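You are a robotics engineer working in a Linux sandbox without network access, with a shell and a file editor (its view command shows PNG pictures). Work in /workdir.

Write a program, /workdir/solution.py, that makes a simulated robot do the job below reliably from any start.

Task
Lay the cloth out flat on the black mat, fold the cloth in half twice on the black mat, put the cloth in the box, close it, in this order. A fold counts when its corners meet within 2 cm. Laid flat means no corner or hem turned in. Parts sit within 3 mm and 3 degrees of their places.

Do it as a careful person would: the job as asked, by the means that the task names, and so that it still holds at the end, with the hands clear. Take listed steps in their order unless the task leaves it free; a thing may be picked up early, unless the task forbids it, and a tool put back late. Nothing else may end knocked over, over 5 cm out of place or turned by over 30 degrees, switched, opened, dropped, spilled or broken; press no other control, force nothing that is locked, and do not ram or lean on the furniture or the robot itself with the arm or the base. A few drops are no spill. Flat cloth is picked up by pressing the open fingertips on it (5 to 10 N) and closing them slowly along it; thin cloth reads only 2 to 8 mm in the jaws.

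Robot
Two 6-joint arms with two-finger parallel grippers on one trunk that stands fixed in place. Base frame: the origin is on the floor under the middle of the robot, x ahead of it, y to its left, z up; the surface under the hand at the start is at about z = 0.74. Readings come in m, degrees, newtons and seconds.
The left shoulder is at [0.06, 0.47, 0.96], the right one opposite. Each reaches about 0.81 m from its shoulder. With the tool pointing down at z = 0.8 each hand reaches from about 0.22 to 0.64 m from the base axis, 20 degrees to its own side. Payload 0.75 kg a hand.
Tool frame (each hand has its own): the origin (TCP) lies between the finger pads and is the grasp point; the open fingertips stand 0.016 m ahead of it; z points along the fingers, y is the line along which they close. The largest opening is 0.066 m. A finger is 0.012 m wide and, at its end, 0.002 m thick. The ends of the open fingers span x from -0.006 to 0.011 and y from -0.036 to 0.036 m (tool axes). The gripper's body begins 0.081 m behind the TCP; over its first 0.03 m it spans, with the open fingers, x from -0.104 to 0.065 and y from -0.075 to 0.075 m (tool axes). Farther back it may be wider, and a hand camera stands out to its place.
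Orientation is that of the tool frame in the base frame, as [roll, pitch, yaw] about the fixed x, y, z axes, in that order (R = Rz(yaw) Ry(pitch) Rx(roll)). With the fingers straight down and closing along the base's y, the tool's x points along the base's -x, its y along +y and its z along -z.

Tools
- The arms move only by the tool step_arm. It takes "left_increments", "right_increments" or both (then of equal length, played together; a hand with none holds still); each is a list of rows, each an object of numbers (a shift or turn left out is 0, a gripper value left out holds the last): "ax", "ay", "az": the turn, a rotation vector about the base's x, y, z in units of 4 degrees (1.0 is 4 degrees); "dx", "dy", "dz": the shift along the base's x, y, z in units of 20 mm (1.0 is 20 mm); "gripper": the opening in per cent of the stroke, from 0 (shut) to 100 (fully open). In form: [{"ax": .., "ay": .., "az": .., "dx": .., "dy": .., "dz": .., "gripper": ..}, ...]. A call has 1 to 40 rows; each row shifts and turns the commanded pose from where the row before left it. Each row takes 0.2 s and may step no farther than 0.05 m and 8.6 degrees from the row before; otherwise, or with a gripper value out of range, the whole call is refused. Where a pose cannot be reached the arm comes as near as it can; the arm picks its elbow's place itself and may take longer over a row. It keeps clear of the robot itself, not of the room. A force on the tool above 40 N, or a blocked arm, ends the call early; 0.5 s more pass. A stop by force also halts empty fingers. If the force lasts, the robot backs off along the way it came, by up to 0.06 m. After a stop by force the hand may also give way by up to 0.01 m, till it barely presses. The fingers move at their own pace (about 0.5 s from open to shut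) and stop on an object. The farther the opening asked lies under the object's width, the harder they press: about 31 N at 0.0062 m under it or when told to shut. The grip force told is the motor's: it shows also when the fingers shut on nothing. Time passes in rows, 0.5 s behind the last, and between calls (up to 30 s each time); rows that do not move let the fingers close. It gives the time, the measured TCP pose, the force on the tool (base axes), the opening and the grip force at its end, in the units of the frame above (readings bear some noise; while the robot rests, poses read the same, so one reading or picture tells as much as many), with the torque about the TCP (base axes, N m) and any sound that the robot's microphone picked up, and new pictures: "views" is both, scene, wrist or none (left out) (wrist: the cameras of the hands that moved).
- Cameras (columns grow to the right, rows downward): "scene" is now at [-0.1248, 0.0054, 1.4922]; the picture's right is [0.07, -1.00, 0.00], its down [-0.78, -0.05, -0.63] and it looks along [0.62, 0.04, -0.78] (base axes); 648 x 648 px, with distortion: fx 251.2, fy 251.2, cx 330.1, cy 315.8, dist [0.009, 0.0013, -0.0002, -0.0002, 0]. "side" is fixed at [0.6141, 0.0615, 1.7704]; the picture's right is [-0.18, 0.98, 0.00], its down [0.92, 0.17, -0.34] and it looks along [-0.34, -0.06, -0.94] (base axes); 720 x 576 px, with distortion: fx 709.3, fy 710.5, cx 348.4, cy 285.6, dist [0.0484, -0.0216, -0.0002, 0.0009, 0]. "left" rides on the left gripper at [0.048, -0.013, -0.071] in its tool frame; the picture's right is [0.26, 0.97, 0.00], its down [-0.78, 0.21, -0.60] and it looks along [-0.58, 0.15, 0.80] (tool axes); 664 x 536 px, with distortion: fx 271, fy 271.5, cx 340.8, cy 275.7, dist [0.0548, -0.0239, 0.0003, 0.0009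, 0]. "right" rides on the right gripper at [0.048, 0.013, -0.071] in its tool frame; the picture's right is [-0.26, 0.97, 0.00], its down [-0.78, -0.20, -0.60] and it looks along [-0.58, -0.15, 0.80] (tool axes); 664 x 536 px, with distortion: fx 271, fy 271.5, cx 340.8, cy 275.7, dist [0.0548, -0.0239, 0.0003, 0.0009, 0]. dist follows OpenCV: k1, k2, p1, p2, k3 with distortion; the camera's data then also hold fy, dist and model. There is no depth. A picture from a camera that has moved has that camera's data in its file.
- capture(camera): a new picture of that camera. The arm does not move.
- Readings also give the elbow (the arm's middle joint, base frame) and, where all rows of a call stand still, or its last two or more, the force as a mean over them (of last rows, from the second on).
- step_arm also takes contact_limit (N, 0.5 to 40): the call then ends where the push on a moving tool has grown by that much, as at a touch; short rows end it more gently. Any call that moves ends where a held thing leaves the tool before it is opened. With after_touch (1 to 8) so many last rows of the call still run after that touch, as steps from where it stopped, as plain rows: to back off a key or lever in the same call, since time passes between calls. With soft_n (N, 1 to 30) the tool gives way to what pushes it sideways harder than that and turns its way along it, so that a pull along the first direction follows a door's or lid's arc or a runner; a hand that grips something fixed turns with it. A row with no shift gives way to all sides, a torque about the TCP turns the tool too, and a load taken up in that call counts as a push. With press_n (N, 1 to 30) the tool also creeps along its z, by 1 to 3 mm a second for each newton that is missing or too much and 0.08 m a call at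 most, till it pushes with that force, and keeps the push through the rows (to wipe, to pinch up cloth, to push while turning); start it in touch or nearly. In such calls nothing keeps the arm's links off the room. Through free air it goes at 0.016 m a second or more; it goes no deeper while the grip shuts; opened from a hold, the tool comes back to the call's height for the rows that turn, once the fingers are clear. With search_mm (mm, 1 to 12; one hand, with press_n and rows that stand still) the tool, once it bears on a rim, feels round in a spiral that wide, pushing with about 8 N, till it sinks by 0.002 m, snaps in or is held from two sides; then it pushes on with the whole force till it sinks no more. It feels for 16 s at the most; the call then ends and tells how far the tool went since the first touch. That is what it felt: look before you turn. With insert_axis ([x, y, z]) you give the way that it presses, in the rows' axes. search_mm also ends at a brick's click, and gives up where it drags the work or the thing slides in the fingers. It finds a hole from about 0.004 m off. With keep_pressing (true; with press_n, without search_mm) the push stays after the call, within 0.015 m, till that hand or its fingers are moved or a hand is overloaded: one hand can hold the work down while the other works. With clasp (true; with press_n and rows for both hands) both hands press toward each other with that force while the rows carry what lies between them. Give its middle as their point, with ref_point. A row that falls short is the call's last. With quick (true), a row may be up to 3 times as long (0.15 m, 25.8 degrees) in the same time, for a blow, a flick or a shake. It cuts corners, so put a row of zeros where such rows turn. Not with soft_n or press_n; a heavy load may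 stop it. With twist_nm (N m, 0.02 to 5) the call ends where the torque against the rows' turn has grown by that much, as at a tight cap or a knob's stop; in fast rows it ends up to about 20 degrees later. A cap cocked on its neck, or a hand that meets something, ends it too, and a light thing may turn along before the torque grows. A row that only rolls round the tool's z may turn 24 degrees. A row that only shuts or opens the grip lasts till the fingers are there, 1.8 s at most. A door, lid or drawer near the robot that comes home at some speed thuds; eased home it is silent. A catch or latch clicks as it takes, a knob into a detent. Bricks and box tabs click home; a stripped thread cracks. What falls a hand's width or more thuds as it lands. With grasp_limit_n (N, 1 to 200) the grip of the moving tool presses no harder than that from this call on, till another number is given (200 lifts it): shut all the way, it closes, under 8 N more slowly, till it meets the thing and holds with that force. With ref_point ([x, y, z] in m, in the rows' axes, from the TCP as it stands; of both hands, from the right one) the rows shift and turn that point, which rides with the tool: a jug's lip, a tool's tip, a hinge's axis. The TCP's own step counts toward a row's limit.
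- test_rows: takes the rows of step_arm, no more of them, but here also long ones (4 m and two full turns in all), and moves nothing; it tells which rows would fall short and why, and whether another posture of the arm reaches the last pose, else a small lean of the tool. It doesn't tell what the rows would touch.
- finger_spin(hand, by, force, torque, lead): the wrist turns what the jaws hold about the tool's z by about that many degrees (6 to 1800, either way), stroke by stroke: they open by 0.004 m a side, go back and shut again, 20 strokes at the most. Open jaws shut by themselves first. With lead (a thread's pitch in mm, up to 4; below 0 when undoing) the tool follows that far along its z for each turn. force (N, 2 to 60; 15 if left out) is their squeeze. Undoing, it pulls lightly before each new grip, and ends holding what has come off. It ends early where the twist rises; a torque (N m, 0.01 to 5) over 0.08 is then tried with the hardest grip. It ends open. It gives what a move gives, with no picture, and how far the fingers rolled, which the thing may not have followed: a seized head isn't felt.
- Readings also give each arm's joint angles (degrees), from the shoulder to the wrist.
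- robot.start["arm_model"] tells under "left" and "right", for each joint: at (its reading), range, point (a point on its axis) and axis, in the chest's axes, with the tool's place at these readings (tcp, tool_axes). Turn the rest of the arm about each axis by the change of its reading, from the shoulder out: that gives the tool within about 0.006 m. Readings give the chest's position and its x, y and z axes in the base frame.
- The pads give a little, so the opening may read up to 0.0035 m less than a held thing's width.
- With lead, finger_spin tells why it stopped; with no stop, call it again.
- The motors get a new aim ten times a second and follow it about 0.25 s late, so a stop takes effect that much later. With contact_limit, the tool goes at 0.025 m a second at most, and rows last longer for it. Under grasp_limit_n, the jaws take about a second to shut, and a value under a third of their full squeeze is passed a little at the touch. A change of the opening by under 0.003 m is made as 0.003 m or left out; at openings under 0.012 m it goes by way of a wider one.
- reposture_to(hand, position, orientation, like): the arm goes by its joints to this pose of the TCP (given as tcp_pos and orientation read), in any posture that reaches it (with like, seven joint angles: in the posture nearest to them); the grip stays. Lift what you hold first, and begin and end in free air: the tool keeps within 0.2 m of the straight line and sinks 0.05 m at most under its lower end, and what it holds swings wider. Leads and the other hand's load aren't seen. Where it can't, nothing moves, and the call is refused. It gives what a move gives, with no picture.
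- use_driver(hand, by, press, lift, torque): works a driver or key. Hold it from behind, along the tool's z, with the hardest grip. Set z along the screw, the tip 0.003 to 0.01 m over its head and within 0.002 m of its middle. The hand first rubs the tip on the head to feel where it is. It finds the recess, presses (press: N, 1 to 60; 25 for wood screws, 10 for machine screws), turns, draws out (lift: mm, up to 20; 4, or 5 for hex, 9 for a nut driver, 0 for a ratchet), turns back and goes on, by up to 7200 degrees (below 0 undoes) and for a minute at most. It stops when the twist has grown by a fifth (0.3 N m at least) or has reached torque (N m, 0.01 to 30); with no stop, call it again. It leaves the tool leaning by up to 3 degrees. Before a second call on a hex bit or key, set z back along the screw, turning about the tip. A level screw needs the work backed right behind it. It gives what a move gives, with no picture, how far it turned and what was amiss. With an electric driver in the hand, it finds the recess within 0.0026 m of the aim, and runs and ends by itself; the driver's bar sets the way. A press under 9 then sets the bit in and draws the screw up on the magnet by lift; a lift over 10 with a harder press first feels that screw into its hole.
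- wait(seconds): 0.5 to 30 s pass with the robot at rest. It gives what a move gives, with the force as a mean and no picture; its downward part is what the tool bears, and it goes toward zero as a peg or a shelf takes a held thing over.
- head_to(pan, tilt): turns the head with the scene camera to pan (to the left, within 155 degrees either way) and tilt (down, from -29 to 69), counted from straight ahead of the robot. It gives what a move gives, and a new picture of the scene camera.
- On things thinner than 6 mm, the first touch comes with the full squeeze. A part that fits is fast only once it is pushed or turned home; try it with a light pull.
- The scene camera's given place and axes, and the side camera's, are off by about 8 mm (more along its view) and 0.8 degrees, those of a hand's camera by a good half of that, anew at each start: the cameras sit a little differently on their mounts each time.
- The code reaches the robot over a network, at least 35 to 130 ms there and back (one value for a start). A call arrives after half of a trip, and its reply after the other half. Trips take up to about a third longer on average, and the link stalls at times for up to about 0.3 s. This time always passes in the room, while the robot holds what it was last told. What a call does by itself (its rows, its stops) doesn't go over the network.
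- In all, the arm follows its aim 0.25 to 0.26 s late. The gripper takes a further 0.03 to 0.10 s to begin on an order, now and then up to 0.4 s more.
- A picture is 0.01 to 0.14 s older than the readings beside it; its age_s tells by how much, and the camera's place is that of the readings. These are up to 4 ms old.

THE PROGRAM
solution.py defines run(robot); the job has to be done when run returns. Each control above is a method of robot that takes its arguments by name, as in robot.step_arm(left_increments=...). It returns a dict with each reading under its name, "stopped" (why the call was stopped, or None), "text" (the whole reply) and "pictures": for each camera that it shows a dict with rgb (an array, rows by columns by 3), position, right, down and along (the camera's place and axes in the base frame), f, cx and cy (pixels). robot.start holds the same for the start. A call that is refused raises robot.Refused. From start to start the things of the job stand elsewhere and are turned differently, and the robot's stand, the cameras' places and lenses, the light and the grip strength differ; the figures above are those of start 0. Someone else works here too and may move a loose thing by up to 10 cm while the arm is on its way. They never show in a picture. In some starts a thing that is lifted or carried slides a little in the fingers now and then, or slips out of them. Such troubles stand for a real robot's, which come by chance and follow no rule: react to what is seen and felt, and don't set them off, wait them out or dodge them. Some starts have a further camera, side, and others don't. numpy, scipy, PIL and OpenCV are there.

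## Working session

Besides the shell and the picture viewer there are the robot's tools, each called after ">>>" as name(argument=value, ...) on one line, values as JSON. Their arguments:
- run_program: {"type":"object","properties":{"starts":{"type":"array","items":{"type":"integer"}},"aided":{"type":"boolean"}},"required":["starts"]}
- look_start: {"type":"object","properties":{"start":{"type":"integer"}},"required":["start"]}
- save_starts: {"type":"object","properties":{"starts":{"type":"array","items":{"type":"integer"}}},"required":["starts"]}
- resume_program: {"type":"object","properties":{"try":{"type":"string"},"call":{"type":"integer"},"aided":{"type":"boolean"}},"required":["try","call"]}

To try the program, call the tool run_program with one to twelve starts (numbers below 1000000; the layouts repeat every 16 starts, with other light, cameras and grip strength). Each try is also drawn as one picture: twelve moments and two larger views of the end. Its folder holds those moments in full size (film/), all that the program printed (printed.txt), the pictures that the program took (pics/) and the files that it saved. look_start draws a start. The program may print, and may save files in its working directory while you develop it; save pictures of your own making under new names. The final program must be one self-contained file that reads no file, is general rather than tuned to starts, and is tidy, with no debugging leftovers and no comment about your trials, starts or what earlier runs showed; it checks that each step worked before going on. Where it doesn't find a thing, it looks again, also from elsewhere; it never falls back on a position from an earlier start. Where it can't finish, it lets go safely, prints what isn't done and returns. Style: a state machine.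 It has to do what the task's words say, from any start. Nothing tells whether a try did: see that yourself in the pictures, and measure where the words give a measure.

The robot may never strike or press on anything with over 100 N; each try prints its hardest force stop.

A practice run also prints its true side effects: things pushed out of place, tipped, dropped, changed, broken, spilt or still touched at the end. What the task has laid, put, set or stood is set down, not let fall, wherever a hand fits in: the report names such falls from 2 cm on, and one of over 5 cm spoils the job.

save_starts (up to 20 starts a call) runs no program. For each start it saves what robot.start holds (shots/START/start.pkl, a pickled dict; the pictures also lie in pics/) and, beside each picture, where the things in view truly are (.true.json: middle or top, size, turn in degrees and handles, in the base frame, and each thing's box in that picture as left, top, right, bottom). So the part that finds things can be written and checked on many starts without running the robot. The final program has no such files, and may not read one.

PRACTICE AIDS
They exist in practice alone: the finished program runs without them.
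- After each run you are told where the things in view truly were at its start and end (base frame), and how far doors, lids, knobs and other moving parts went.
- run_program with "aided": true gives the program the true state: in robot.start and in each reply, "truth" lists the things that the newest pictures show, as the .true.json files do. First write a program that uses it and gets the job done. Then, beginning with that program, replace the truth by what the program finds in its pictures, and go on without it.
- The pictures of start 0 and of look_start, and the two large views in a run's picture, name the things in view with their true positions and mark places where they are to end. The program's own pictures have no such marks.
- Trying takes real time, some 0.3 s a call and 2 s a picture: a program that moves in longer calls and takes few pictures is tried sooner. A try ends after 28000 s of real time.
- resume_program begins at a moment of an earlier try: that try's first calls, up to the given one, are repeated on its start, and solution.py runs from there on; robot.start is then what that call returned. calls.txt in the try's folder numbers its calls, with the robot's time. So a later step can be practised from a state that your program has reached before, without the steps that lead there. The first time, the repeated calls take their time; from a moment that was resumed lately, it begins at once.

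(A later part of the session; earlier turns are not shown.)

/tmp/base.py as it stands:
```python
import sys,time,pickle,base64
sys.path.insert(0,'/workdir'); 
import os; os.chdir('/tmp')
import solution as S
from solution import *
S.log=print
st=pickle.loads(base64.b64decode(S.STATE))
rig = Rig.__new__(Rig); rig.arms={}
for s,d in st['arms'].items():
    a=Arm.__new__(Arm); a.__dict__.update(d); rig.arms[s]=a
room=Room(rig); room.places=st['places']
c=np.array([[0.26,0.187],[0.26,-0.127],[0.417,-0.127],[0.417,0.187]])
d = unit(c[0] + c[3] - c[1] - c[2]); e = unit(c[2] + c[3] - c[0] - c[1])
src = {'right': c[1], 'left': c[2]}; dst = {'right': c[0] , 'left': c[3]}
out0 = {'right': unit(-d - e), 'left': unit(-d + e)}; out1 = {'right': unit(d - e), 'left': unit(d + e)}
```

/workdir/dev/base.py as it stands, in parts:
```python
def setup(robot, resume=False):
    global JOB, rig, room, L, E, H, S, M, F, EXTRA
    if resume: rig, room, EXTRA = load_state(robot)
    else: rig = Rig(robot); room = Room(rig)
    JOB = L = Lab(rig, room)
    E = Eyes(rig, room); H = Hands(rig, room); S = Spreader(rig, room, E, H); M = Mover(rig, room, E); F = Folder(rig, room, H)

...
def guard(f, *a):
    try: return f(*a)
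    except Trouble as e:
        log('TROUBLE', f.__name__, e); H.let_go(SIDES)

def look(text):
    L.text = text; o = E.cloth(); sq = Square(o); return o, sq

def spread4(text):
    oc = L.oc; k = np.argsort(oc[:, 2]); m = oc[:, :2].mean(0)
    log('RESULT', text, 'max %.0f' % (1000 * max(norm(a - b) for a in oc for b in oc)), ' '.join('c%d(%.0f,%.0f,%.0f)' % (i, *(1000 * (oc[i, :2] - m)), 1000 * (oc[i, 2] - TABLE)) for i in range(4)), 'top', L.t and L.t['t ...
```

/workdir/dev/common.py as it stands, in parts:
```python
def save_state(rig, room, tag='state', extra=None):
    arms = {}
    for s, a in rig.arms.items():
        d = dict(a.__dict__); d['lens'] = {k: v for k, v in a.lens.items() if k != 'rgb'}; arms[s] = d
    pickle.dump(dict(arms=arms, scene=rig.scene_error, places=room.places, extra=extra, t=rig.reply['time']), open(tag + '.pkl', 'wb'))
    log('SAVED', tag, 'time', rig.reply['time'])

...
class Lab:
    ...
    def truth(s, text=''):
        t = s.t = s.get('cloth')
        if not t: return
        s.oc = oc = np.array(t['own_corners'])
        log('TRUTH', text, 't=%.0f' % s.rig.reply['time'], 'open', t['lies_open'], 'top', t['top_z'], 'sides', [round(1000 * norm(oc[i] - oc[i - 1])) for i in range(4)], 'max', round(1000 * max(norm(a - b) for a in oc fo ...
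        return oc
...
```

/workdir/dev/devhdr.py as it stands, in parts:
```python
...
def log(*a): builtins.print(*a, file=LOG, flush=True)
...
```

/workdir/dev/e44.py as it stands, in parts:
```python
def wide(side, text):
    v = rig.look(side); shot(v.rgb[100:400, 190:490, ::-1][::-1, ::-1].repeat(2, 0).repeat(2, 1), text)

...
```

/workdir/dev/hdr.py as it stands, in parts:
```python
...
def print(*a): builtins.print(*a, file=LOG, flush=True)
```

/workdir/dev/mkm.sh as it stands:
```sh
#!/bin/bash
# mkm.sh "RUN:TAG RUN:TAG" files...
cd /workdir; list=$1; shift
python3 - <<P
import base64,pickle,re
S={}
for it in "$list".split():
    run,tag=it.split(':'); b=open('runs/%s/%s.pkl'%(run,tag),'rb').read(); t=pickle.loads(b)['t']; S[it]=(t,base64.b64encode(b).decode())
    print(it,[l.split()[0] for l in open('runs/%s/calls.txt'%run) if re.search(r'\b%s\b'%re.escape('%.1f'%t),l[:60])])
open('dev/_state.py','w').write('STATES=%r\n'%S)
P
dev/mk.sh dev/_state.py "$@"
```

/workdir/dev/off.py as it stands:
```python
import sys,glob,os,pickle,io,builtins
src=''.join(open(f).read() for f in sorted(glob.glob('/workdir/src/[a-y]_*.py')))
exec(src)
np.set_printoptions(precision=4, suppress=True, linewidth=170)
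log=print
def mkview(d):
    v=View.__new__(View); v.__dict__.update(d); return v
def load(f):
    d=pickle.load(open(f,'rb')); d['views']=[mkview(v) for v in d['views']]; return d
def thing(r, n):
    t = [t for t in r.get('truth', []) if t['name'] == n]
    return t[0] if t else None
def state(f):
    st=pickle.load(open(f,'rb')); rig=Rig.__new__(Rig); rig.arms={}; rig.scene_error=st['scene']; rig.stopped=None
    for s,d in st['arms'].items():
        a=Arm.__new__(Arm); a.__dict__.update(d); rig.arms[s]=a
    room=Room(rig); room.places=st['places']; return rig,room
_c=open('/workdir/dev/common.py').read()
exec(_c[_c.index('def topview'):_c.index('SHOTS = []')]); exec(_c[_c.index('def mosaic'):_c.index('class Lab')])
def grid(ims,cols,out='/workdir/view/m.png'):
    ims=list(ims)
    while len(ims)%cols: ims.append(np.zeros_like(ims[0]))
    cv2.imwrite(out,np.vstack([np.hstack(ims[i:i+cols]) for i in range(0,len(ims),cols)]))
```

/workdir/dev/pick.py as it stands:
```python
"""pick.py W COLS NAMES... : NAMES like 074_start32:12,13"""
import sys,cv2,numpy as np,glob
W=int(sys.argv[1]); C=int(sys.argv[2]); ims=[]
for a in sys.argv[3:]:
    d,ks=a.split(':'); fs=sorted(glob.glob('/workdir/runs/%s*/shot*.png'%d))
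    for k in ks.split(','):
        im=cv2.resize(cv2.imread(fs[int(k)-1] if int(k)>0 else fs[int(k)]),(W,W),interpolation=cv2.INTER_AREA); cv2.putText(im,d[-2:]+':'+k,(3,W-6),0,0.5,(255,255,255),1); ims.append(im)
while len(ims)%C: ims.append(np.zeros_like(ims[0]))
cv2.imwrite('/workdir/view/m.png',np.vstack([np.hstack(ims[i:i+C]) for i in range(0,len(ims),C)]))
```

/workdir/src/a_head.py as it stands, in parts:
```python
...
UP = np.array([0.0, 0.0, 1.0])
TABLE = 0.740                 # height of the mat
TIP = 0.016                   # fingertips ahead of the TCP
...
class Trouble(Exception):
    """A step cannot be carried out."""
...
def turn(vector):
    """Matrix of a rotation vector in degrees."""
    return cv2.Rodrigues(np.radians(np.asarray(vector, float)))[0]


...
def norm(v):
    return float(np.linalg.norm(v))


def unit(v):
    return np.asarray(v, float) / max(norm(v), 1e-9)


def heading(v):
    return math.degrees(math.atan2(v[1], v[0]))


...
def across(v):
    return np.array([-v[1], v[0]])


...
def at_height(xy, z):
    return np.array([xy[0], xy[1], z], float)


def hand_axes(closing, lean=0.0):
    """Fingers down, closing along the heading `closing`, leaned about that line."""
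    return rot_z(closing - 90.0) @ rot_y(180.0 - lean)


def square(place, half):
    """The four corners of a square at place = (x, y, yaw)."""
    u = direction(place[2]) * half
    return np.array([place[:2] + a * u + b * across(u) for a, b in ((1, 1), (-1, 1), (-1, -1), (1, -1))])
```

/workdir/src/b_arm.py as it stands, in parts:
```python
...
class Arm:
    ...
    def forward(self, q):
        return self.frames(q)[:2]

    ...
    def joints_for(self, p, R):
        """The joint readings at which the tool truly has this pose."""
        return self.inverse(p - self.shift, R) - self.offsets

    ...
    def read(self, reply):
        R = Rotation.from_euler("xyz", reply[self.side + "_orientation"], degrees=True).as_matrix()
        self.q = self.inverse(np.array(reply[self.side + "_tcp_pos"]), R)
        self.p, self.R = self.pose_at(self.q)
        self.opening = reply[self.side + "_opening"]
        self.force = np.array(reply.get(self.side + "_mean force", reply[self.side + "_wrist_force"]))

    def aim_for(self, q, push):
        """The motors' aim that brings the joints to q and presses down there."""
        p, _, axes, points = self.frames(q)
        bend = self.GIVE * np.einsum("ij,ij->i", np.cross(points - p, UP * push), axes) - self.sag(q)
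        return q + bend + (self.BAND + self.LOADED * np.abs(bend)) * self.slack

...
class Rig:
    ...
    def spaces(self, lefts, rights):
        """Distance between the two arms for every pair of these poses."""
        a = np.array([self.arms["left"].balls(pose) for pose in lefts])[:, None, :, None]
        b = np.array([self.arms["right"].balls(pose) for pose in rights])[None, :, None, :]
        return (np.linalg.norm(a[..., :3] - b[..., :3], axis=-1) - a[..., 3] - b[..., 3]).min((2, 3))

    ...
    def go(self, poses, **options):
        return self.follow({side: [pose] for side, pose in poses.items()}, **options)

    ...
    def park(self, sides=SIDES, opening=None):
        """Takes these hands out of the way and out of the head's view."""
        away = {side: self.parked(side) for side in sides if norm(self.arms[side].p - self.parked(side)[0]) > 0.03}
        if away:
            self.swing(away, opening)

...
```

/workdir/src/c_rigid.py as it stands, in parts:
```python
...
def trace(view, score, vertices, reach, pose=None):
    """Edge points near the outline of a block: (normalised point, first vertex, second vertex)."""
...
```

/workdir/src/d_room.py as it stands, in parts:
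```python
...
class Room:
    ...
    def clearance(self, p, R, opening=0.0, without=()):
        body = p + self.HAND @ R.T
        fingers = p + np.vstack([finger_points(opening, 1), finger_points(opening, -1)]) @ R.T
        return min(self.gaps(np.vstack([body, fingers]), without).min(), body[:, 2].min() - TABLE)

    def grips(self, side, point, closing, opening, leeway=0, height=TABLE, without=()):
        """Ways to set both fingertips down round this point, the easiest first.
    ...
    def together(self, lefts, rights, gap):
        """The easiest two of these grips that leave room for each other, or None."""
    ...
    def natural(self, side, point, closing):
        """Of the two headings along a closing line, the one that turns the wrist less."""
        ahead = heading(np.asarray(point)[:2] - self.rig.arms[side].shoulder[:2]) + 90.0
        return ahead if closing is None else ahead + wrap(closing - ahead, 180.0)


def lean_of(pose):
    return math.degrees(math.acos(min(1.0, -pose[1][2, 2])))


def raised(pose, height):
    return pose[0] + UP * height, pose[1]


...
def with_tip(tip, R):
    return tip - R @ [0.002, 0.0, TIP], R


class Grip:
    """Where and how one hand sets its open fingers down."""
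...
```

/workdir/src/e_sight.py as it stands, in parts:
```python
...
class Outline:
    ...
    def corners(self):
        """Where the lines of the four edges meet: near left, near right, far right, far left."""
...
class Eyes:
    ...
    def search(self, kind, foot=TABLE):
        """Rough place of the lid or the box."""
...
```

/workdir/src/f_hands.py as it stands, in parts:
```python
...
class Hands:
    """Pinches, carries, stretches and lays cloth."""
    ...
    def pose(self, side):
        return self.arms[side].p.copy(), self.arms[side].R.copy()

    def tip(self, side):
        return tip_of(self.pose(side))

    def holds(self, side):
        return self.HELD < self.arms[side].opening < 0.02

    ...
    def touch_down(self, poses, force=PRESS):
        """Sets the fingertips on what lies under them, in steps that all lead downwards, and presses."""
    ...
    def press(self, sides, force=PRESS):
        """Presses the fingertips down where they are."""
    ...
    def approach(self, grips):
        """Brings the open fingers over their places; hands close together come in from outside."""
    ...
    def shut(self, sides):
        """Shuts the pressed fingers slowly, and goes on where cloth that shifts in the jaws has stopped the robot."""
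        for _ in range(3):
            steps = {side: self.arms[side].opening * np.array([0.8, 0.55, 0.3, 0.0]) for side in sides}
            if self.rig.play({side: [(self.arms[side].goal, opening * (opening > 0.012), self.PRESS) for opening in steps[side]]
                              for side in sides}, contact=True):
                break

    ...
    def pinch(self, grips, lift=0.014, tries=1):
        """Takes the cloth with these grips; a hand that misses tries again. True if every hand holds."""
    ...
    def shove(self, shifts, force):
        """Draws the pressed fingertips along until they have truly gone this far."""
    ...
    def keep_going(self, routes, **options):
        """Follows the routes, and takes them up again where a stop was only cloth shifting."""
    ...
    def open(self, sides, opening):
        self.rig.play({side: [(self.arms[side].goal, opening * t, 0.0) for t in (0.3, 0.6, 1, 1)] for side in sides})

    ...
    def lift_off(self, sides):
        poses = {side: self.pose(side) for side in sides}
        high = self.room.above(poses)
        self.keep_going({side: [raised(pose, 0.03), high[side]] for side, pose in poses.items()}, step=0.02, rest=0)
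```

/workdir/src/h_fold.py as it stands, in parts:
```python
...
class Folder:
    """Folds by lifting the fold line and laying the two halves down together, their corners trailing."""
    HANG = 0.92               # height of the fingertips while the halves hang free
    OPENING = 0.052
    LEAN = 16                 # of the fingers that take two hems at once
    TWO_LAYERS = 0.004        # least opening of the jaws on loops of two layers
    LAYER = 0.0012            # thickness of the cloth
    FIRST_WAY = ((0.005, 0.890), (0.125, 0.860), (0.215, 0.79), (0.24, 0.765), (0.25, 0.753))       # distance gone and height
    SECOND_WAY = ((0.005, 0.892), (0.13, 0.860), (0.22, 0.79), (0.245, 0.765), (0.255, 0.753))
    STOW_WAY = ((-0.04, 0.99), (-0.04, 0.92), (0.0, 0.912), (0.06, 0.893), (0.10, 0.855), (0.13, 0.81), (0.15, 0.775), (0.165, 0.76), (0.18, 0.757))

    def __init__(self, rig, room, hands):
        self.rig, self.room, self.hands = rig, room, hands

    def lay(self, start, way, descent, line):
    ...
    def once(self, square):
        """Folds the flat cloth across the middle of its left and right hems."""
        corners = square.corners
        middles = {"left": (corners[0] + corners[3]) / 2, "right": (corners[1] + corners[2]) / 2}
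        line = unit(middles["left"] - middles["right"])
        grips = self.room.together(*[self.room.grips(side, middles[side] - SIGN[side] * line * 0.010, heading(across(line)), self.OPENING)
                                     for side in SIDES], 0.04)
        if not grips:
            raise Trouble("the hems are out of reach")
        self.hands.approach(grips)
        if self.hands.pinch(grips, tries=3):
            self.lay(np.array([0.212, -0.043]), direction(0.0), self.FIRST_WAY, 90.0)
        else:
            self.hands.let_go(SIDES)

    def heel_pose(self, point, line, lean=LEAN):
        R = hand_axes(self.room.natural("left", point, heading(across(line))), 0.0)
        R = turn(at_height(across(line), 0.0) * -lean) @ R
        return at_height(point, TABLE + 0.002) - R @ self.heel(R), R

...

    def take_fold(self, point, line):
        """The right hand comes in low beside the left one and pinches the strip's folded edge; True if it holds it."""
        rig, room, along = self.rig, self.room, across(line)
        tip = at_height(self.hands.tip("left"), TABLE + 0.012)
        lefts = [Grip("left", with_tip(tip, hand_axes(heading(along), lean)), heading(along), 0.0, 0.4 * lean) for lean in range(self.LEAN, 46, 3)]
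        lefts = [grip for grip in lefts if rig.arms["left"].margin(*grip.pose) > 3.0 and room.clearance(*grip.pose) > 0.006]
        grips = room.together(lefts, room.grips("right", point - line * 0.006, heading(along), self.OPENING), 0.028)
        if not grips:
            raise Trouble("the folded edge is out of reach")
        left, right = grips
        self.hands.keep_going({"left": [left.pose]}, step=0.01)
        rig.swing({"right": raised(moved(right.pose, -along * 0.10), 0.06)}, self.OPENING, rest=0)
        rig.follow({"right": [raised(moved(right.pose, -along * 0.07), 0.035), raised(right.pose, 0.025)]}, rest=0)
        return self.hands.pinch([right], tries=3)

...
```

```bash
cd /workdir; cat dev/e29.py | head -50; echo ------; cat dev/e31.py | head -50; echo -----; cat dev/e40.py | head -50; echo ------; cat dev/e43.py | head -40
```

```text
def trial(L, side, g, force, text, lift=0.04):
    h, rig = L.h, L.rig
    h.approach([g]); rig.play({side: [(rig.arms[side].goal, g.opening, 0.0)]})
    h.touch_down({side: g.at(g.opening)}, force); log('z', (rig.arms[side].p - g.at(g.opening)[0]) * 1000, rig.arms[side].force)
    h.rub({side: [(g.at(o), o) for o in np.linspace(g.opening, 0.0, 13)]}, force)
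    h.keep_going({side: [raised(g.at(0.0), lift)]}, step=0.01)
    L.truth('%s %.4f' % (text, rig.arms[side].opening)); L.close_up(side, text)
    rig.go({side: raised(g.at(0.0), 0.008)}, step=0.01); h.let_go([side])

def run(robot):
    global JOB
    rig, room, c = load_state(robot); JOB = L = Lab(rig, room); oc = L.truth('f1')[:, :2]
    for side, p, out, force in (('right', oc[2], direction(-135), 26.0), ('left', oc[1], direction(135), 18.0)):
        rig.park([OTHER[side]])
        g = room.grip(side, p - out * 0.04, out, 0.05)
        trial(L, side, g, force, 'flat %d' % force)
    rig.park(['left'])
    for y, force in ((-0.14, 26.0), (-0.04, 3.0)):
        g = room.grip('right', np.array([0.315, y]), direction(90), 0.05)
        trial(L, 'right', g, force, 'edge %d' % force, 0.06)
------
def trial(L, side, g, force, text, lift=0.04):
    h, rig = L.h, L.rig
    h.approach([g]); rig.play({side: [(rig.arms[side].goal, g.opening, 0.0)]})
    h.touch_down({side: g.at(g.opening)}, force); log('z', (rig.arms[side].p - g.at(g.opening)[0]) * 1000, rig.arms[side].force)
    L.close_up(side, 'down')
    h.rub({side: [(g.at(o), o) for o in np.linspace(g.opening, 0.0, 13)]}, force)
    h.keep_going({side: [raised(g.at(0.0), lift)]}, step=0.01)
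    L.truth('%s %.4f' % (text, rig.arms[side].opening)); L.close_up(side, text)
    rig.go({side: raised(g.at(0.0), 0.008)}, step=0.01); h.let_go([side])

def run(robot):
    global JOB
    rig, room, c = load_state(robot); JOB = L = Lab(rig, room); oc = L.truth('f1')[:, :2]
    for side, p, closing, lean, force in (('right', oc[2] + [0.018, 0.04], 90, 30, 9.0), ('left', oc[1] + [0.018, -0.04], 90, 18, 14.0), ('right', np.array([0.28, -0.04]), 90, 36, 16.0)):
        rig.park([OTHER[side]])
        l, pose, cl = min(level_poses(room, side, p, closing, 0.05), key=lambda o: abs(o[0] - lean))
        trial(L, side, Grip(side, pose, cl, 0.05, None, 1), force, 'lean %d %d' % (l, force), 0.05)
-----
def wide(side, text):
    v = rig.look(side); shot(v.rgb[100:400, 190:490, ::-1][::-1, ::-1].repeat(2, 0).repeat(2, 1), text)

def twice(outline, square, OVERLAP=0.007, BACK=0.011, ROCK=30, W=0.052, STRETCH=0.004):
    hands = H
    along = unit(square.corners[0] + square.corners[3] - square.corners[1] - square.corners[2]); line = -across(along)
    depths = (outline.rim[np.abs((outline.rim - square.middle) @ along) < 0.03] - square.middle) @ line
    hem, fold = (square.middle + line * np.median(part) for part in (depths[depths < 0], depths[depths > 0]))
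    pose = with_tip(at_height(hem + line * (OVERLAP - 0.006), TABLE + 0.003), hand_axes(heading(along), -8.0))
    log('hem', hem, 'fold', fold, 'margin', rig.arms['left'].margin(*pose))
    rig.park(['right'])
    hands.approach([Grip('left', pose, None, W, 0)])
    hands.touch_down({'left': pose}, 5.0); log('down', (hands.tip('left')[:2] - hem) @ line, hands.tip('left')[2]); wide('left', 'down')
    hands.shove({'left': line * (BACK + (tip_of(pose) - hands.tip('left'))[:2] @ line)}, 5.0); hands.touch_down({'left': pose}, 5.0, settle=False)
    log('shoved', (hands.tip('left')[:2] - hem) @ line, hands.tip('left')[2]); wide('left', 'shoved'); L.truth('shoved')
    hands.rock('left', line, ROCK, 8.0)
    log('rocked', (hands.tip('left')[:2] - hem) @ line, hands.tip('left')[2], lean_of(hands.pose('left'))); wide('left', 'rocked')
    rights = [g for g in room.grips('right', fold - line * 0.006, heading(along), W) if rig.spaces([hands.pose('left')], [raised(g.pose, z) for z in (0, 0.015)]).min() > 0.012]
    right = rights[0]; log('right', right.closing, lean_of(right.pose))
    rig.swing({"right": raised(moved(right.pose, -along * 0.10), 0.06)}, W, rest=0); rig.follow({"right": [raised(moved(right.pose, -along * 0.07), 0.025), raised(right.pose, 0.02)]}, rest=0)
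    hands.touch_down({'right': right.pose})
    hands.shut(SIDES, (0.8, 0.6, 0.4)); wide('left', 'half')
    hands.rock('left', line, -8.0, 8.0)
    hands.shut(SIDES, (0.55, 0.0)); wide('left', 'shut')
    hands.keep_going({k: [raised(hands.pose(k), 0.025)] for k in SIDES}, step=0.01)
    log('PINCH', [rig.arms[k].opening for k in SIDES]); wide('left', 'held'); L.truth('held')
    if not all(map(hands.holds, SIDES)): hands.let_go(SIDES); return False
    F.STRETCH = STRETCH
    F.lay(np.array([(hem[0] + fold[0]) / 2, 0.10]), direction(-90.0), F.COURSE2, 180.0)
    return True

def run(robot):
    setup(robot, True)
    o, sq = look('fold1')
    if guard(twice, o, sq): o, sq = look('fold2'); spread4('fold2'); save_state(rig, room, 'f2')
------
def wide(side, text):
    v = rig.look(side); shot(v.rgb[100:400, 190:490, ::-1][::-1, ::-1].repeat(2, 0).repeat(2, 1), text)

def scoop(grip, force=5.0):
    hands, side = H, grip.side; arm = rig.arms[side]
    hands.touch_down({side: grip.closed_to(grip.opening)}, force)
    start = grip.closed_to(grip.opening)
    log(' down', ((arm.p - start[0]) * 1000).round(1)); wide(side, 'down')
    extra = UP * (arm.p[2] - start[0][2])
    lead = grip.inward * 0.003
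    for opening in [grip.opening] * 4 + list(np.arange(grip.opening - 0.005, 0.012, -0.005)) + [0.0]:
        p, R = moved(grip.closed_to(opening), lead)
        rig.play({side: [(arm.joints_for(p + extra, R), opening, force)] * (1 if opening else 4)}, contact=True)
        lag = (p - arm.p)[:2]
        log('  scoop', round(opening * 1000), (lag * 1000).round(1), (extra * 1000).round(1), round((arm.p[2] - p[2]) * 1000, 1), arm.opening, arm.force)
        pull = extra[:2] + lag * min(1.0, 0.006 / max(norm(lag), 1e-9))
        extra[:2] = pull * min(1.0, 0.022 / max(norm(pull), 1e-9))
        if abs(opening - 0.021) < 0.002: wide(side, 'half')
    hands.keep_going({side: [raised(hands.pose(side), 0.008)]}, step=0.01)

def twice(outline, square, BITE=0.028, BEHIND=0.014, W=0.052):
    hands = H
    along = unit(square.corners[0] + square.corners[3] - square.corners[1] - square.corners[2]); line = -across(along)
    depths = (outline.rim[np.abs((outline.rim - square.middle) @ along) < 0.03] - square.middle) @ line
    hem, fold = (square.middle + line * np.median(part) for part in (depths[depths < 0], depths[depths > 0]))
    opening = BITE + 0.008
    grip = room.grips("left", hem + line * (BITE - 0.003 - opening / 2) + along * BEHIND, heading(line), opening)[0]; grip.inward = line
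    log('left', grip.closing, lean_of(grip.pose))
    rig.park(['right']); hands.approach([grip]); scoop(grip)
    log('SCOOP', rig.arms['left'].opening, ((hands.tip('left')[:2] - hem) @ np.c_[line, along] * 1000).round(1), hands.tip('left')[2]); wide('left', 'held'); L.truth('scooped')
    if not hands.holds('left'): hands.let_go(['left']); return False
    tip = at_height(hem + line * (BITE - 0.006) + along * BEHIND, TABLE + 0.010)
    lefts = [Grip('left', with_tip(tip, leaned(hand_axes(grip.closing), line, lean)), grip.closing, 0, lean * 0.4) for lean in range(0, 46, 3)]
    lefts = [g for g in lefts if rig.arms['left'].margin(*g.pose) > 3 and room.clearance(*g.pose) > 0.008]
    left, right = room.together(lefts, room.grips('right', fold - line * 0.006, heading(along), W), 0.016)
    log('leans', lean_of(left.pose), lean_of(right.pose), right.closing, rig.spaces([left.pose], [raised(right.pose, z) for z in (0, 0.02)]))
    hands.keep_going({'left': [left.pose]}, step=0.01)
    rig.swing({"right": raised(moved(right.pose, -along * 0.10), 0.06)}, W, rest=0); rig.follow({"right": [raised(moved(right.pose, -along * 0.07), 0.025), raised(right.pose, 0.02)]}, rest=0)
    ok = hands.pinch([right], tries=3)
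    log('PINCH', [rig.arms[k].opening for k in SIDES], ((hands.tip('right')[:2] - fold) @ np.c_[line, along] * 1000).round(1)); wide('right', 'held'); L.truth('held')
```

```bash
cd /workdir; python3 - <<'P'
import cv2,glob
for s in (49,50,51,54,53,57,61):
    print(s,[f[-6:-4] for f in sorted(glob.glob('/workdir/runs/079_start%d/shot*.png'%s)) if cv2.imread(f).shape[0]==600])
P
```

```text
49 ['07', '10', '11', '12', '13', '14', '22', '25', '26', '27', '28', '29']
50 ['12', '15', '16', '17', '18']
51 ['11', '14', '15', '16', '17']
54 ['13', '16', '17', '18', '19']
53 ['09', '12', '13', '14', '22', '25', '26', '27']
57 ['10', '13', '14', '15']
61 ['10', '13', '14', '15', '19', '20', '21', '22']
```

```bash
cd /workdir; python3 dev/pick.py 300 6 079_start49:26,27,28 079_start50:15,16,17 079_start51:14,15,16 079_start54:16,17,18 079_start53:12,13,25,26 079_start57:13,14 079_start61:13,14,15 079_start49:10,11,13
```

```text
(no output)
```

View /workdir/view/m.png

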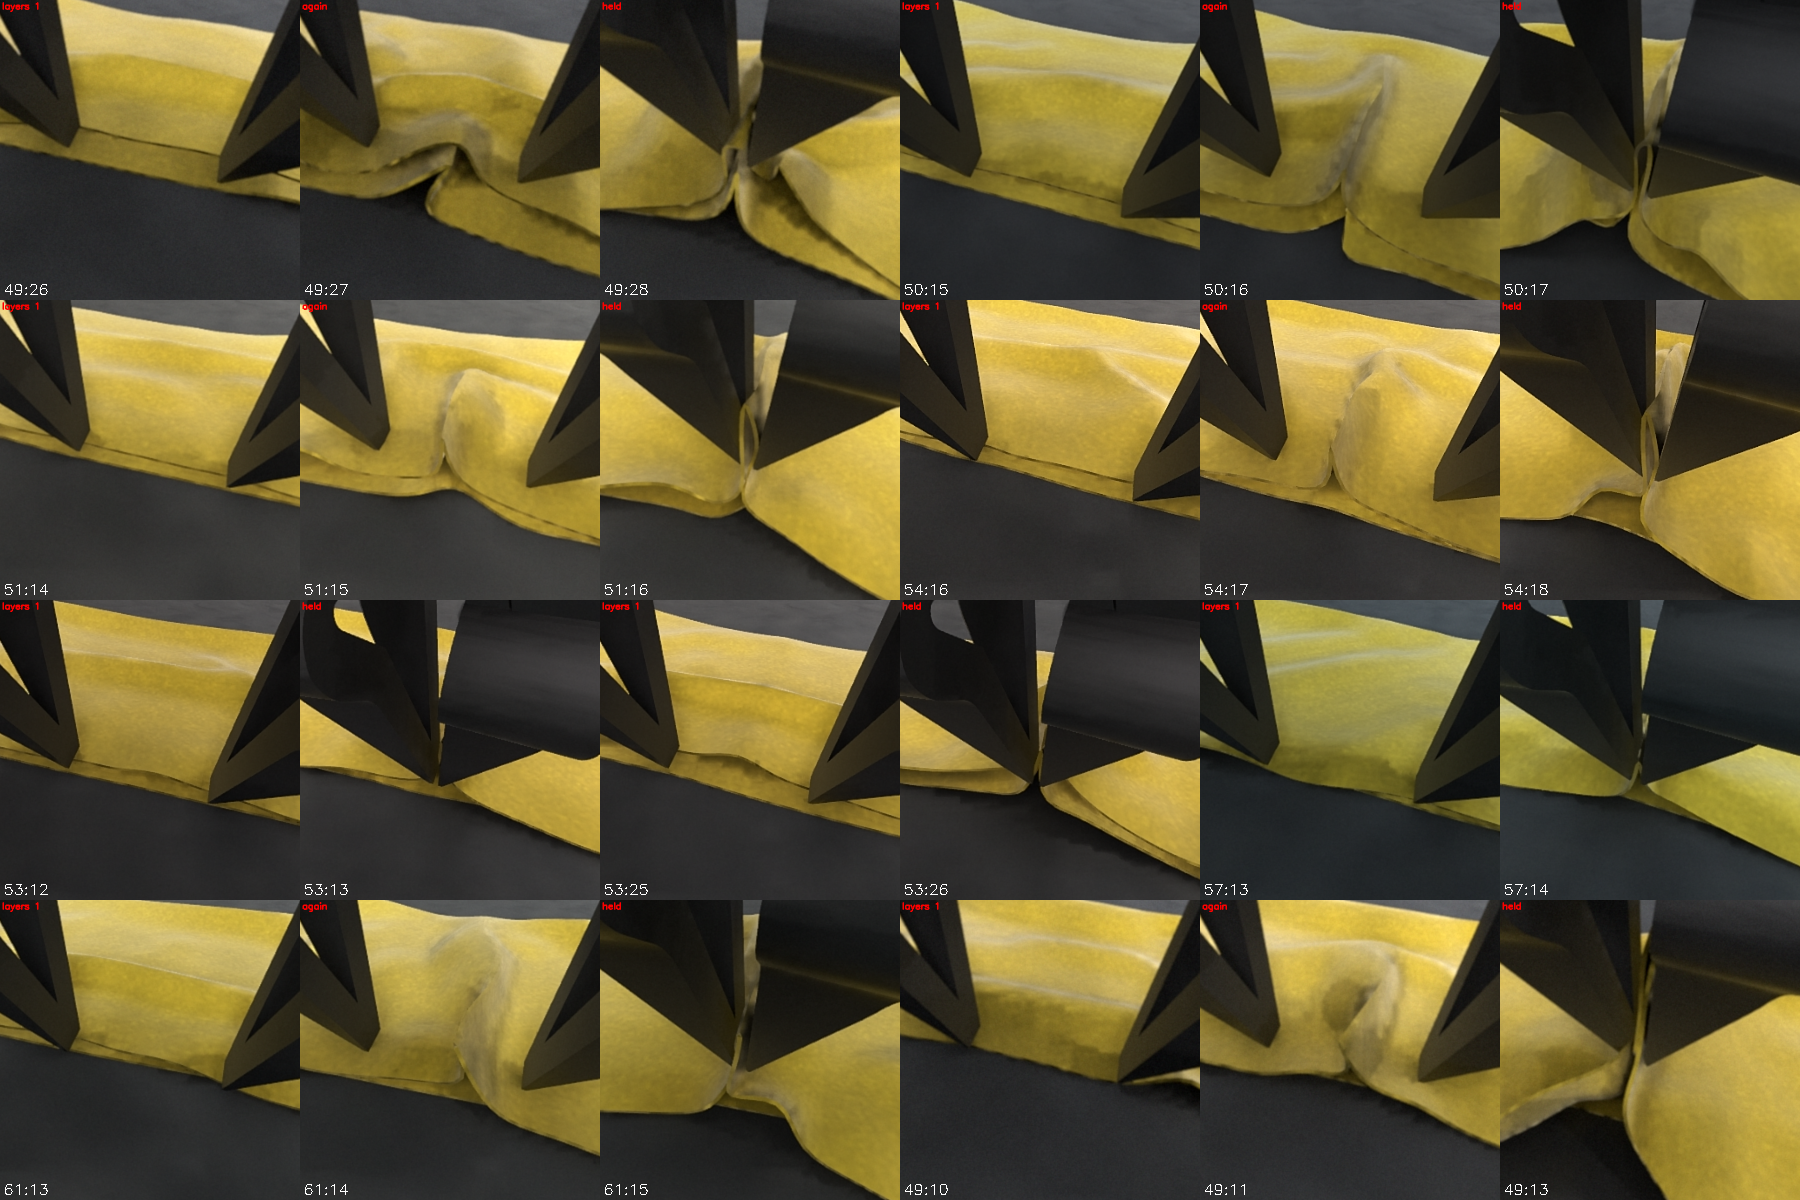

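```bash
cd /workdir; python3 - <<'P'
def sub(f, a, b, n=1):
    s = open(f).read(); assert s.count(a) >= 1, (f, a); open(f, 'w').write(s.replace(a, b, n))
def between(f, a, b, new):
    s = open(f).read(); i = s.index(a); j = s.index(b, i) if b else len(s); open(f, 'w').write(s[:i] + new + s[j:])
between('src/h_fold.py', '    def heel_pose(', '    def take_fold', '''    def heel_axes(self, point, line, lean):
        """The left hand closing across this line, its fingers pointing a little along it."""
        return turn(at_height(across(line), 0.0) * -lean) @ hand_axes(self.room.natural("left", point, heading(across(line))))

    @staticmethod
    def heel(R):
        """The edge of the leaning fingertips that touches, from the TCP."""
        return R @ [0.008 if R[2, 0] < 0 else -0.004, 0.0, TIP]

    def heel_pose(self, point, R):
        return at_height(point, TABLE + 0.002) - self.heel(R), R

    def feel(self, point, R, within):
        """Sets the heel of the left fingers down to within so much of this point; returns its height."""
        arm, aim = self.rig.arms["left"], point
        for _ in range(3):
            if self.hands.tip("left")[2] < TABLE + 0.02:
                self.rig.go({"left": raised(self.hands.pose("left"), 0.03)})
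            self.hands.touch_down({"left": self.heel_pose(aim, R)})
            heel = arm.p + self.heel(arm.R)
            miss = heel[:2] - point
            if abs(miss @ unit(R[:2, 0])) < within and norm(miss) < within + 0.002:
                break
            aim = aim - 0.5 * miss
        log('  FEEL', (1000 * miss).round(1), round(1000 * (heel[2] - TABLE), 2), arm.force)  #dev
        return heel[2]

    def layers_at(self, square, k):
        """Feels how many layers lie a little way in from this corner, and a little farther."""
        corner, out = square.corners[k], square.outward[k]
        R = self.heel_axes(corner, out, 20)
        self.rig.park(["right"])
        self.hands.approach([Grip("left", self.heel_pose(corner + out * 0.008, R), None, 0.0, 0.0)])
        mat, *heights = (self.feel(corner - out * inset, R, within) for inset, within in ((-0.008, 0.004), (0.018, 0.002), (0.030, 0.003)))
        self.hands.lift_off(["left"])
        log('  THICK', ((np.array(heights) - mat) / self.LAYER).round(2))  #dev
        return [round((height - mat) / self.LAYER) for height in heights]

    def take_hems(self, hem, line):
        """The left hand takes both layers of the strip at this point of its hems; True if it holds them.

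        A pinch gathers only the layer that the fingers rest on. So the upper hem is pushed back and the lower one
        is pinched into a ridge; then the upper one is drawn back over that ridge and gathered round it.
        """
        hands, R = self.hands, self.heel_axes(hem, line, self.LEAN)
        if self.room.clearance(*self.heel_pose(hem - line * 0.009, R), self.OPENING) < 0.003:
            raise Trouble("there is no room at the hems")
        self.rig.park(["right"])
        hands.approach([Grip("left", self.heel_pose(hem, R), None, self.OPENING, 0.0)])
        mat = self.feel(hem - line * 0.009, R, 0.004)
        for push in (self.PUSH, 0.012, 0.012):
            self.feel(hem + line * (0.016 if push == self.PUSH else 0.022), R, 0.005)
            hands.press(["left"], 6.0)
            hands.shove({"left": line * push}, 6.0)
            layers = round((self.feel(hem + line * self.INSET, R, 0.002) - mat) / self.LAYER)
            log('  LAYERS', layers); JOB.wide('left', 'layers %d' % layers)  #dev
            if layers <= 1:
                break
        hands.shut(["left"])
        hands.keep_going({"left": [raised(hands.pose("left"), 0.004)]}, step=0.01)
        log('  SHUT', self.rig.arms['left'].opening); JOB.wide('left', 'first')  #dev
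        hands.open(["left"], self.OPENING)
        self.feel(hem + line * 0.027, R, 0.004)
        JOB.wide('left', 'again')  #dev
        hands.press(["left"], 6.0)
        hands.shove({"left": -line * self.BACK}, 6.0)
        JOB.wide('left', 'back')  #dev
        hands.press(["left"])
        hands.shut(["left"])
        hands.keep_going({"left": [raised(hands.pose("left"), 0.012)]}, step=0.01)
        log('  HEMS', self.rig.arms['left'].opening); JOB.wide('left', 'held')  #dev
        return hands.holds("left")

''')
sub('src/h_fold.py', "    LAYER = 0.0012 ", "    PUSH, INSET, BACK = 0.026, 0.007, 0.015\n    LAYER = 0.0012 ")
P
cat > dev/e50.py <<'P'
def run(robot):
    setup(robot, True)
    o, sq = look('strip')
    guard(F.twice, o, sq); o, sq = look('packet'); spread4('packet'); save_state(rig, room, 'packet')
P
dev/mkm.sh "079_start48:fold_twice1" dev/base.py dev/e50.py; cat dev/res
```

```text
079_start48:fold_twice1 ['248']
built
#!/bin/bash
cd /workdir; for r in "$@"; do for d in runs/${r}_*; do echo "== $d"; grep -vE "^TRUTH look|^STATE|^SAVED" $d/log.txt | cut -c1-${W:-250}; done; done
```

>>> resume_program(try="079_start48", call=248, aided=true)

```text
start 48: the program ran to its end; ended at 518 s after 86 calls; force stops 0; side effects: none; picture: runs/080_start48/film.png
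truly, at the start (base frame, m): cloth middle [0.454, 0.008, 0.764], its own corners [[0.368, 0.081, 0.741], [0.45, -0.004, 0.741], [0.454, -0.095, 0.751], [0.493, 0.087, 0.741]], 21% lying open; black mat top [0.483, 0.03, 0.74], turned -90.0 degrees; box top [0.416, 0.294, 0.744], turned -4.0 degrees; cloth box middle [0.416, 0.294, 0.77], turned -4.0 degrees; box lid middle [0.383, -0.254, 0.759], turned 94.0 degrees
truly, at the end (base frame, m): cloth middle [0.347, 0.019, 0.745], its own corners [[0.425, 0.091, 0.746], [0.422, 0.092, 0.744], [0.399, 0.112, 0.742], [0.406, 0.1, 0.747]], 28% lying open; black mat top [0.483, 0.03, 0.74], turned -90.0 degrees; box top [0.409, 0.388, 0.744], turned -5.0 degrees; cloth box middle [0.409, 0.388, 0.77], turned -5.0 degrees; box lid middle [0.361, -0.47, 0.759], turned 90.0 degrees
```

```bash
cd /workdir; dev/res 080; python3 dev/pick.py 400 4 080_start48:2,3,4,5,6,7,8
```

```text
== runs/080_start48
SQUARE [316. 160. 316. 160.] skew 0 share 0.521 ragged 2 blunt [5. 1. 1. 1.]
  FEEL [-0.5 -3. ] 2.44 [ 1.7  1.9 11.9]
  FEEL [ 1.4 -2.5] 4.82 [-0.5  2.7 11.3]
  FEEL [-0.2 -0.6] 4.04 [ 4.2 -6.3 10.8]
  LAYERS 1
  SHUT 0.0019
  FEEL [ 2.1 -3.1] 4.74 [-2.8  9.8  9.4]
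  HEMS 0.0037
   STOP t=480 row 1 (row 1: the arm would meet the other arm; short by 0.006 m and 1.0 degrees)
  LANDED {'right': array([0.8, 0.9, 1.6])}
   STOP t=482 row 1 (row 1: the arm would meet the other arm; short by 0.013 m and 2.0 degrees)
   STOP t=483 stopped in row 2 (right hand): the held thing left the tool; the commanded pose is now the measured one
  PINCH {'right': (0.0022, 6)}
TRUTH hang [0.0037, 0.0022] t=496 open 0.07 top 0.937 sides [28, 3, 25, 24] max 28 [[0.552, 0.068, 0.761], [0.55, 0.07, 0.762], [0.545, 0.087, 0.779], [0.568, 0.08, 0.781]]
TRUTH laid [0.0041, 0.0022] t=504 open 0.25 top 0.781 sides [22, 4, 31, 14] max 34 [[0.425, 0.091, 0.746], [0.422, 0.092, 0.744], [0.399, 0.112, 0.742], [0.405, 0.1, 0.747]]
SQUARE [164. 164. 156. 170.] skew 23 share 0.268 ragged 1 blunt [ 6.  7.  1. 24.]
RESULT packet max 34 c0(12,-8,6) c1(9,-7,4) c2(-14,13,2) c3(-7,1,7) top 0.774 open 0.28
```

View /workdir/view/m.png

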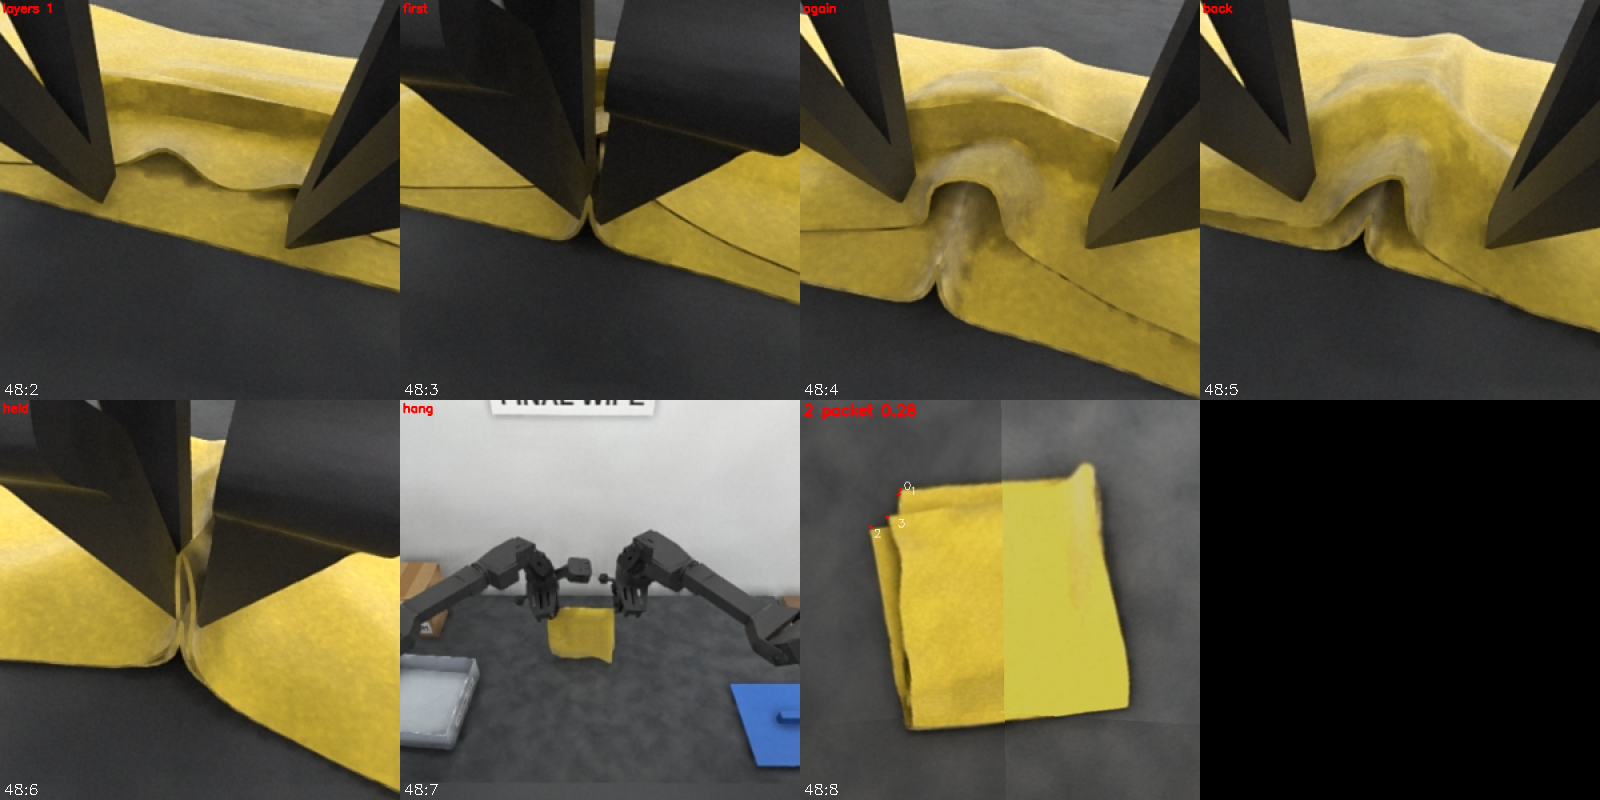

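```bash
cd /workdir; cat dev/devhdr.py; grep -n "meet" -B3 runs/080_start48/trace.txt | cut -c1-330 | head -20; grep -l "would meet the other" runs/07[4-9]*/log.txt; grep "TRUTH look" runs/080_start48/log.txt
```

```text
import pickle, builtins, time as _time
np.set_printoptions(precision=4, suppress=True, linewidth=170)
LOG = open("log.txt", "w")
def log(*a): builtins.print(*a, file=LOG, flush=True)
def thing(r, n):
    t = [t for t in r.get('truth', []) if t['name'] == n]
    return t[0] if t else None
import sys
TRACE = open("trace.txt", "w")
def trace_call(rig, rows):
    f = sys._getframe(2); names = []
    while f and f.f_code.co_name != 'run' and len(names) < 6: names.append(f.f_code.co_name); f = f.f_back
    builtins.print('%.1f' % rig.reply['time'], len(next(iter(rows.values()))), '<'.join(names), *['%s %s o%.4f f%s' % (k[0], tip_of((a.p, a.R)).round(3), a.opening, a.force.round()) for k, a in rig.arms.items() if k + '_increments' in rows], rig.stopped or '', file=TRACE, flush=True)
51-477.1 2 follow<go<touch_down<gather<pinch<take_fold r [ 0.473 -0.041  0.751] o0.0514 f[1. 2. 3.] 
52-478.4 3 follow<go<touch_down<gather<pinch<take_fold r [ 0.472 -0.042  0.743] o0.0514 f[-2. -3.  4.] 
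53-479.6 2 follow<go<touch_down<gather<pinch<take_fold r [ 0.473 -0.041  0.742] o0.0514 f[-6. -8.  9.] 
54:480.4 2 press<touch_down<gather<pinch<take_fold<twice r [ 0.473 -0.041  0.742] o0.0514 f[-5. -7. 10.] row 1 (row 1: the arm would meet the other arm; short by 0.006 m and 1.0 degrees)
55:481.8 4 shut<gather<pinch<take_fold<twice<guard r [ 0.473 -0.041  0.742] o0.0411 f[-4. -3.  9.] row 1 (row 1: the arm would meet the other arm; short by 0.013 m and 2.0 degrees)
runs/074_start41/log.txt
runs/074_start42/log.txt
runs/078_start32/log.txt
runs/079_start57/log.txt
runs/079_start61/log.txt
TRUTH look 1 strip t=405 open 0.52 top 0.755 sides [4, 314, 9, 315] max 315 [[0.326, 0.115, 0.744], [0.326, -0.199, 0.741], [0.317, -0.2, 0.742], [0.322, 0.115, 0.746]]
TRUTH look 2 packet t=518 open 0.28 top 0.774 sides [21, 4, 31, 15] max 34 [[0.425, 0.091, 0.746], [0.422, 0.092, 0.744], [0.399, 0.112, 0.742], [0.406, 0.1, 0.747]]
```

```bash
cd /workdir; sed -n 44,50p runs/080_start48/trace.txt | cut -c1-150; for r in 079_start57 079_start61 074_start41 074_start42; do grep -m1 "meet" -B9 runs/$r/trace.txt | grep "take_fold" | cut -c1-200 | sed -n '1p;$p'; done; cat > /tmp/k4.py <<'P'
exec(open('/workdir/dev/off.py').read())
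import re
for run, tr in [('079_start48', '080_start48')] + [(r, r) for r in ('079_start%d' % k for k in (48, 49, 50, 51, 53, 54, 55, 57, 59, 61))]:
    rig, room = state('/workdir/runs/%s/fold_twice1.pkl' % run); H = Hands(rig, room); F = Folder(rig, room, H)
    T = open('/workdir/runs/%s/trace.txt' % tr).read().split('\n')
    i = next(k for k, l in enumerate(T) if 'keep_going<take_fold' in l); tip = np.array(re.search(r'l \[(.*?)\]', T[i])[1].split(), float)
    j = next(k for k, l in enumerate(T) if 'press<touch_down<gather<pinch<take_fold' in l); rt = np.array(re.search(r'r \[(.*?)\]', T[j])[1].split(), float)
    met = any('meet' in l for l in T[i:j + 4])
    lefts = [Grip("left", with_tip(tip, hand_axes(90, lean)), 90, 0.0, 0.4 * lean) for lean in range(16, 46, 3)]
    l, r = room.together(lefts, room.grips("right", rt[:2], 90, 0.052), 0.028)
    def nominal(side, pose, push):
        a = rig.arms[side]; a.slack = np.zeros(6); return a.forward(a.aim_for(a.joints_for(*pose), push))
    print(tr, met, tip, rt, round(lean_of(l.pose)), round(lean_of(r.pose)), 'true %.0f' % (1000 * rig.spaces([l.pose], [r.pose])[0, 0]), 'nominal', [round(1000 * rig.spaces([nominal('left', l.pose, 0)], [nominal('right', r.pose, f)])[0, 0]) for f in (0, 11)])
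P
python3 /tmp/k4.py
```

```text
460.0 2 press<take_hems<twice<guard l [ 0.337 -0.045  0.746] o0.0518 f[ 3. -2.  9.] 
467.0 4 shut<take_hems<twice<guard l [ 0.335 -0.043  0.746] o0.0059 f[-1.  4.  8.] 
468.7 3 follow<keep_going<take_hems<twice<guard l [ 0.336 -0.045  0.757] o0.0037 f[ 0.  1. -4.] 
470.3 4 follow<keep_going<take_fold<twice<guard l [ 0.335 -0.044  0.752] o0.0037 f[  4. -10.  -4.] 
473.4 12 swing<take_fold<twice<guard r [ 0.471 -0.144  0.799] o0.0514 f[-7. -5.  0.] 
475.0 5 follow<take_fold<twice<guard r [ 0.473 -0.042  0.765] o0.0514 f[-8. -9.  0.] 
476.1 2 follow<go<touch_down<gather<pinch<take_fold r [ 0.472 -0.041  0.758] o0.0514 f[-10. -10.   1.] 
522.6 4 follow<keep_going<take_fold<twice<fold_twice l [ 0.337 -0.051  0.755] o0.0029 f[  3. -10.  -4.] 
532.5 2 press<touch_down<gather<pinch<take_fold<twice r [ 0.472 -0.05   0.743] o0.0524 f[-10. -10.   7.] row 1 (row 1: the arm would meet the other arm; short by 0.008 m and 2.0 degrees)
696.3 2 follow<keep_going<take_fold<twice<fold_twice l [ 0.294 -0.02   0.753] o0.0020 f[ 3. -8. -4.] 
706.1 2 press<touch_down<gather<pinch<take_fold<twice r [ 0.442 -0.022  0.742] o0.0521 f[2. 4. 8.] row 1 (row 1: the arm would meet the other arm; short by 0.007 m and 2.0 degrees)
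080_start48 True [ 0.335 -0.044  0.752] [ 0.473 -0.041  0.742] 31 6 true 34 nominal [33, 23]
079_start48 False [ 0.34  -0.042  0.75 ] [ 0.473 -0.043  0.743] 31 6 true 32 nominal [32, 22]
079_start49 False [ 0.342 -0.042  0.755] [ 0.468 -0.047  0.745] 34 6 true 33 nominal [31, 21]
079_start50 False [ 0.34  -0.046  0.752] [ 0.471 -0.046  0.745] 31 6 true 30 nominal [17, 7]
079_start51 False [ 0.336 -0.048  0.751] [ 0.472 -0.044  0.744] 31 6 true 33 nominal [32, 22]
079_start53 False [ 0.327 -0.043  0.752] [ 0.473 -0.043  0.739] 25 6 true 29 nominal [37, 27]
079_start54 False [ 0.338 -0.047  0.751] [ 0.469 -0.038  0.745] 34 6 true 34 nominal [38, 29]
079_start55 False [ 0.322 -0.039  0.748] [ 0.464 -0.042  0.743] 25 6 true 31 nominal [22, 11]
079_start57 False [ 0.321 -0.043  0.753] [ 0.468 -0.04   0.741] 25 6 true 29 nominal [31, 22]
079_start59 False [ 0.325 -0.046  0.752] [ 0.471 -0.044  0.743] 25 6 true 29 nominal [39, 30]
079_start61 True [ 0.337 -0.051  0.755] [ 0.472 -0.05   0.743] 31 6 true 31 nominal [25, 15]
```

```bash
cd /workdir; python3 - <<'P'
def sub(f, a, b, n=1):
    s = open(f).read(); assert s.count(a) >= 1, (f, a); open(f, 'w').write(s.replace(a, b, n))
sub('src/h_fold.py', '''    def layers_at(''', '''    def level(self, point, R):
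        """Finds by touch how the open left fingers stand level on the mat at this point; returns their axes and the mat's height."""
        arm, heights, slopes = self.rig.arms["left"], [], []
        axis = unit(np.cross(R[:, 1], UP))
        for roll in (2.5, -2.5):
            heights.append(self.feel(point, turn(axis * roll) @ R, 0.006))
            slopes.append(arm.R[2, 1])
        half = arm.opening / 2 + 0.001
        error = ((heights[0] - heights[1]) / half - sum(slopes)) / 2
        log('  LEVEL %.2f' % math.degrees(error), np.degrees(slopes))  #dev
        return turn(axis * -math.degrees(error)) @ R, heights[0] - half * (slopes[0] + error)

    def layers_at(''')
sub('src/h_fold.py', "        mat = self.feel(hem - line * 0.009, R, 0.004)\n", "        R, mat = self.level(hem - line * 0.012, R)\n")
sub('src/h_fold.py', "JOB.wide('left', 'first')", "JOB.wide('left', 'first'); JOB.truth('first')")
sub('src/h_fold.py', "JOB.wide('left', 'held')", "JOB.wide('left', 'held'); JOB.truth('held')")
sub('src/h_fold.py', "round(1000 * (heel[2] - TABLE), 2), arm.force)", "round(1000 * (heel[2] - TABLE), 2), arm.force, 'roll %.2f' % math.degrees(arm.R[2, 1]))")
sub('src/h_fold.py', "self.OPENING), 0.028)", "self.OPENING), 0.040)")
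sub('src/h_fold.py', "range(self.LEAN, 46, 3)", "range(self.LEAN, 52, 3)")
sub('src/h_fold.py', "        return self.hands.pinch([right], tries=3)", "        JOB.truth('leaned %d %d' % (lean_of(left.pose), lean_of(right.pose)))  #dev\n        return self.hands.pinch([right], tries=3)")
sub('src/h_fold.py', "np.array([0.212, -0.043])", "np.array([0.208, -0.05])")
P
dev/mkm.sh "079_start48:fold_twice1" dev/base.py dev/e50.py
```

```text
079_start48:fold_twice1 ['248']
built
```

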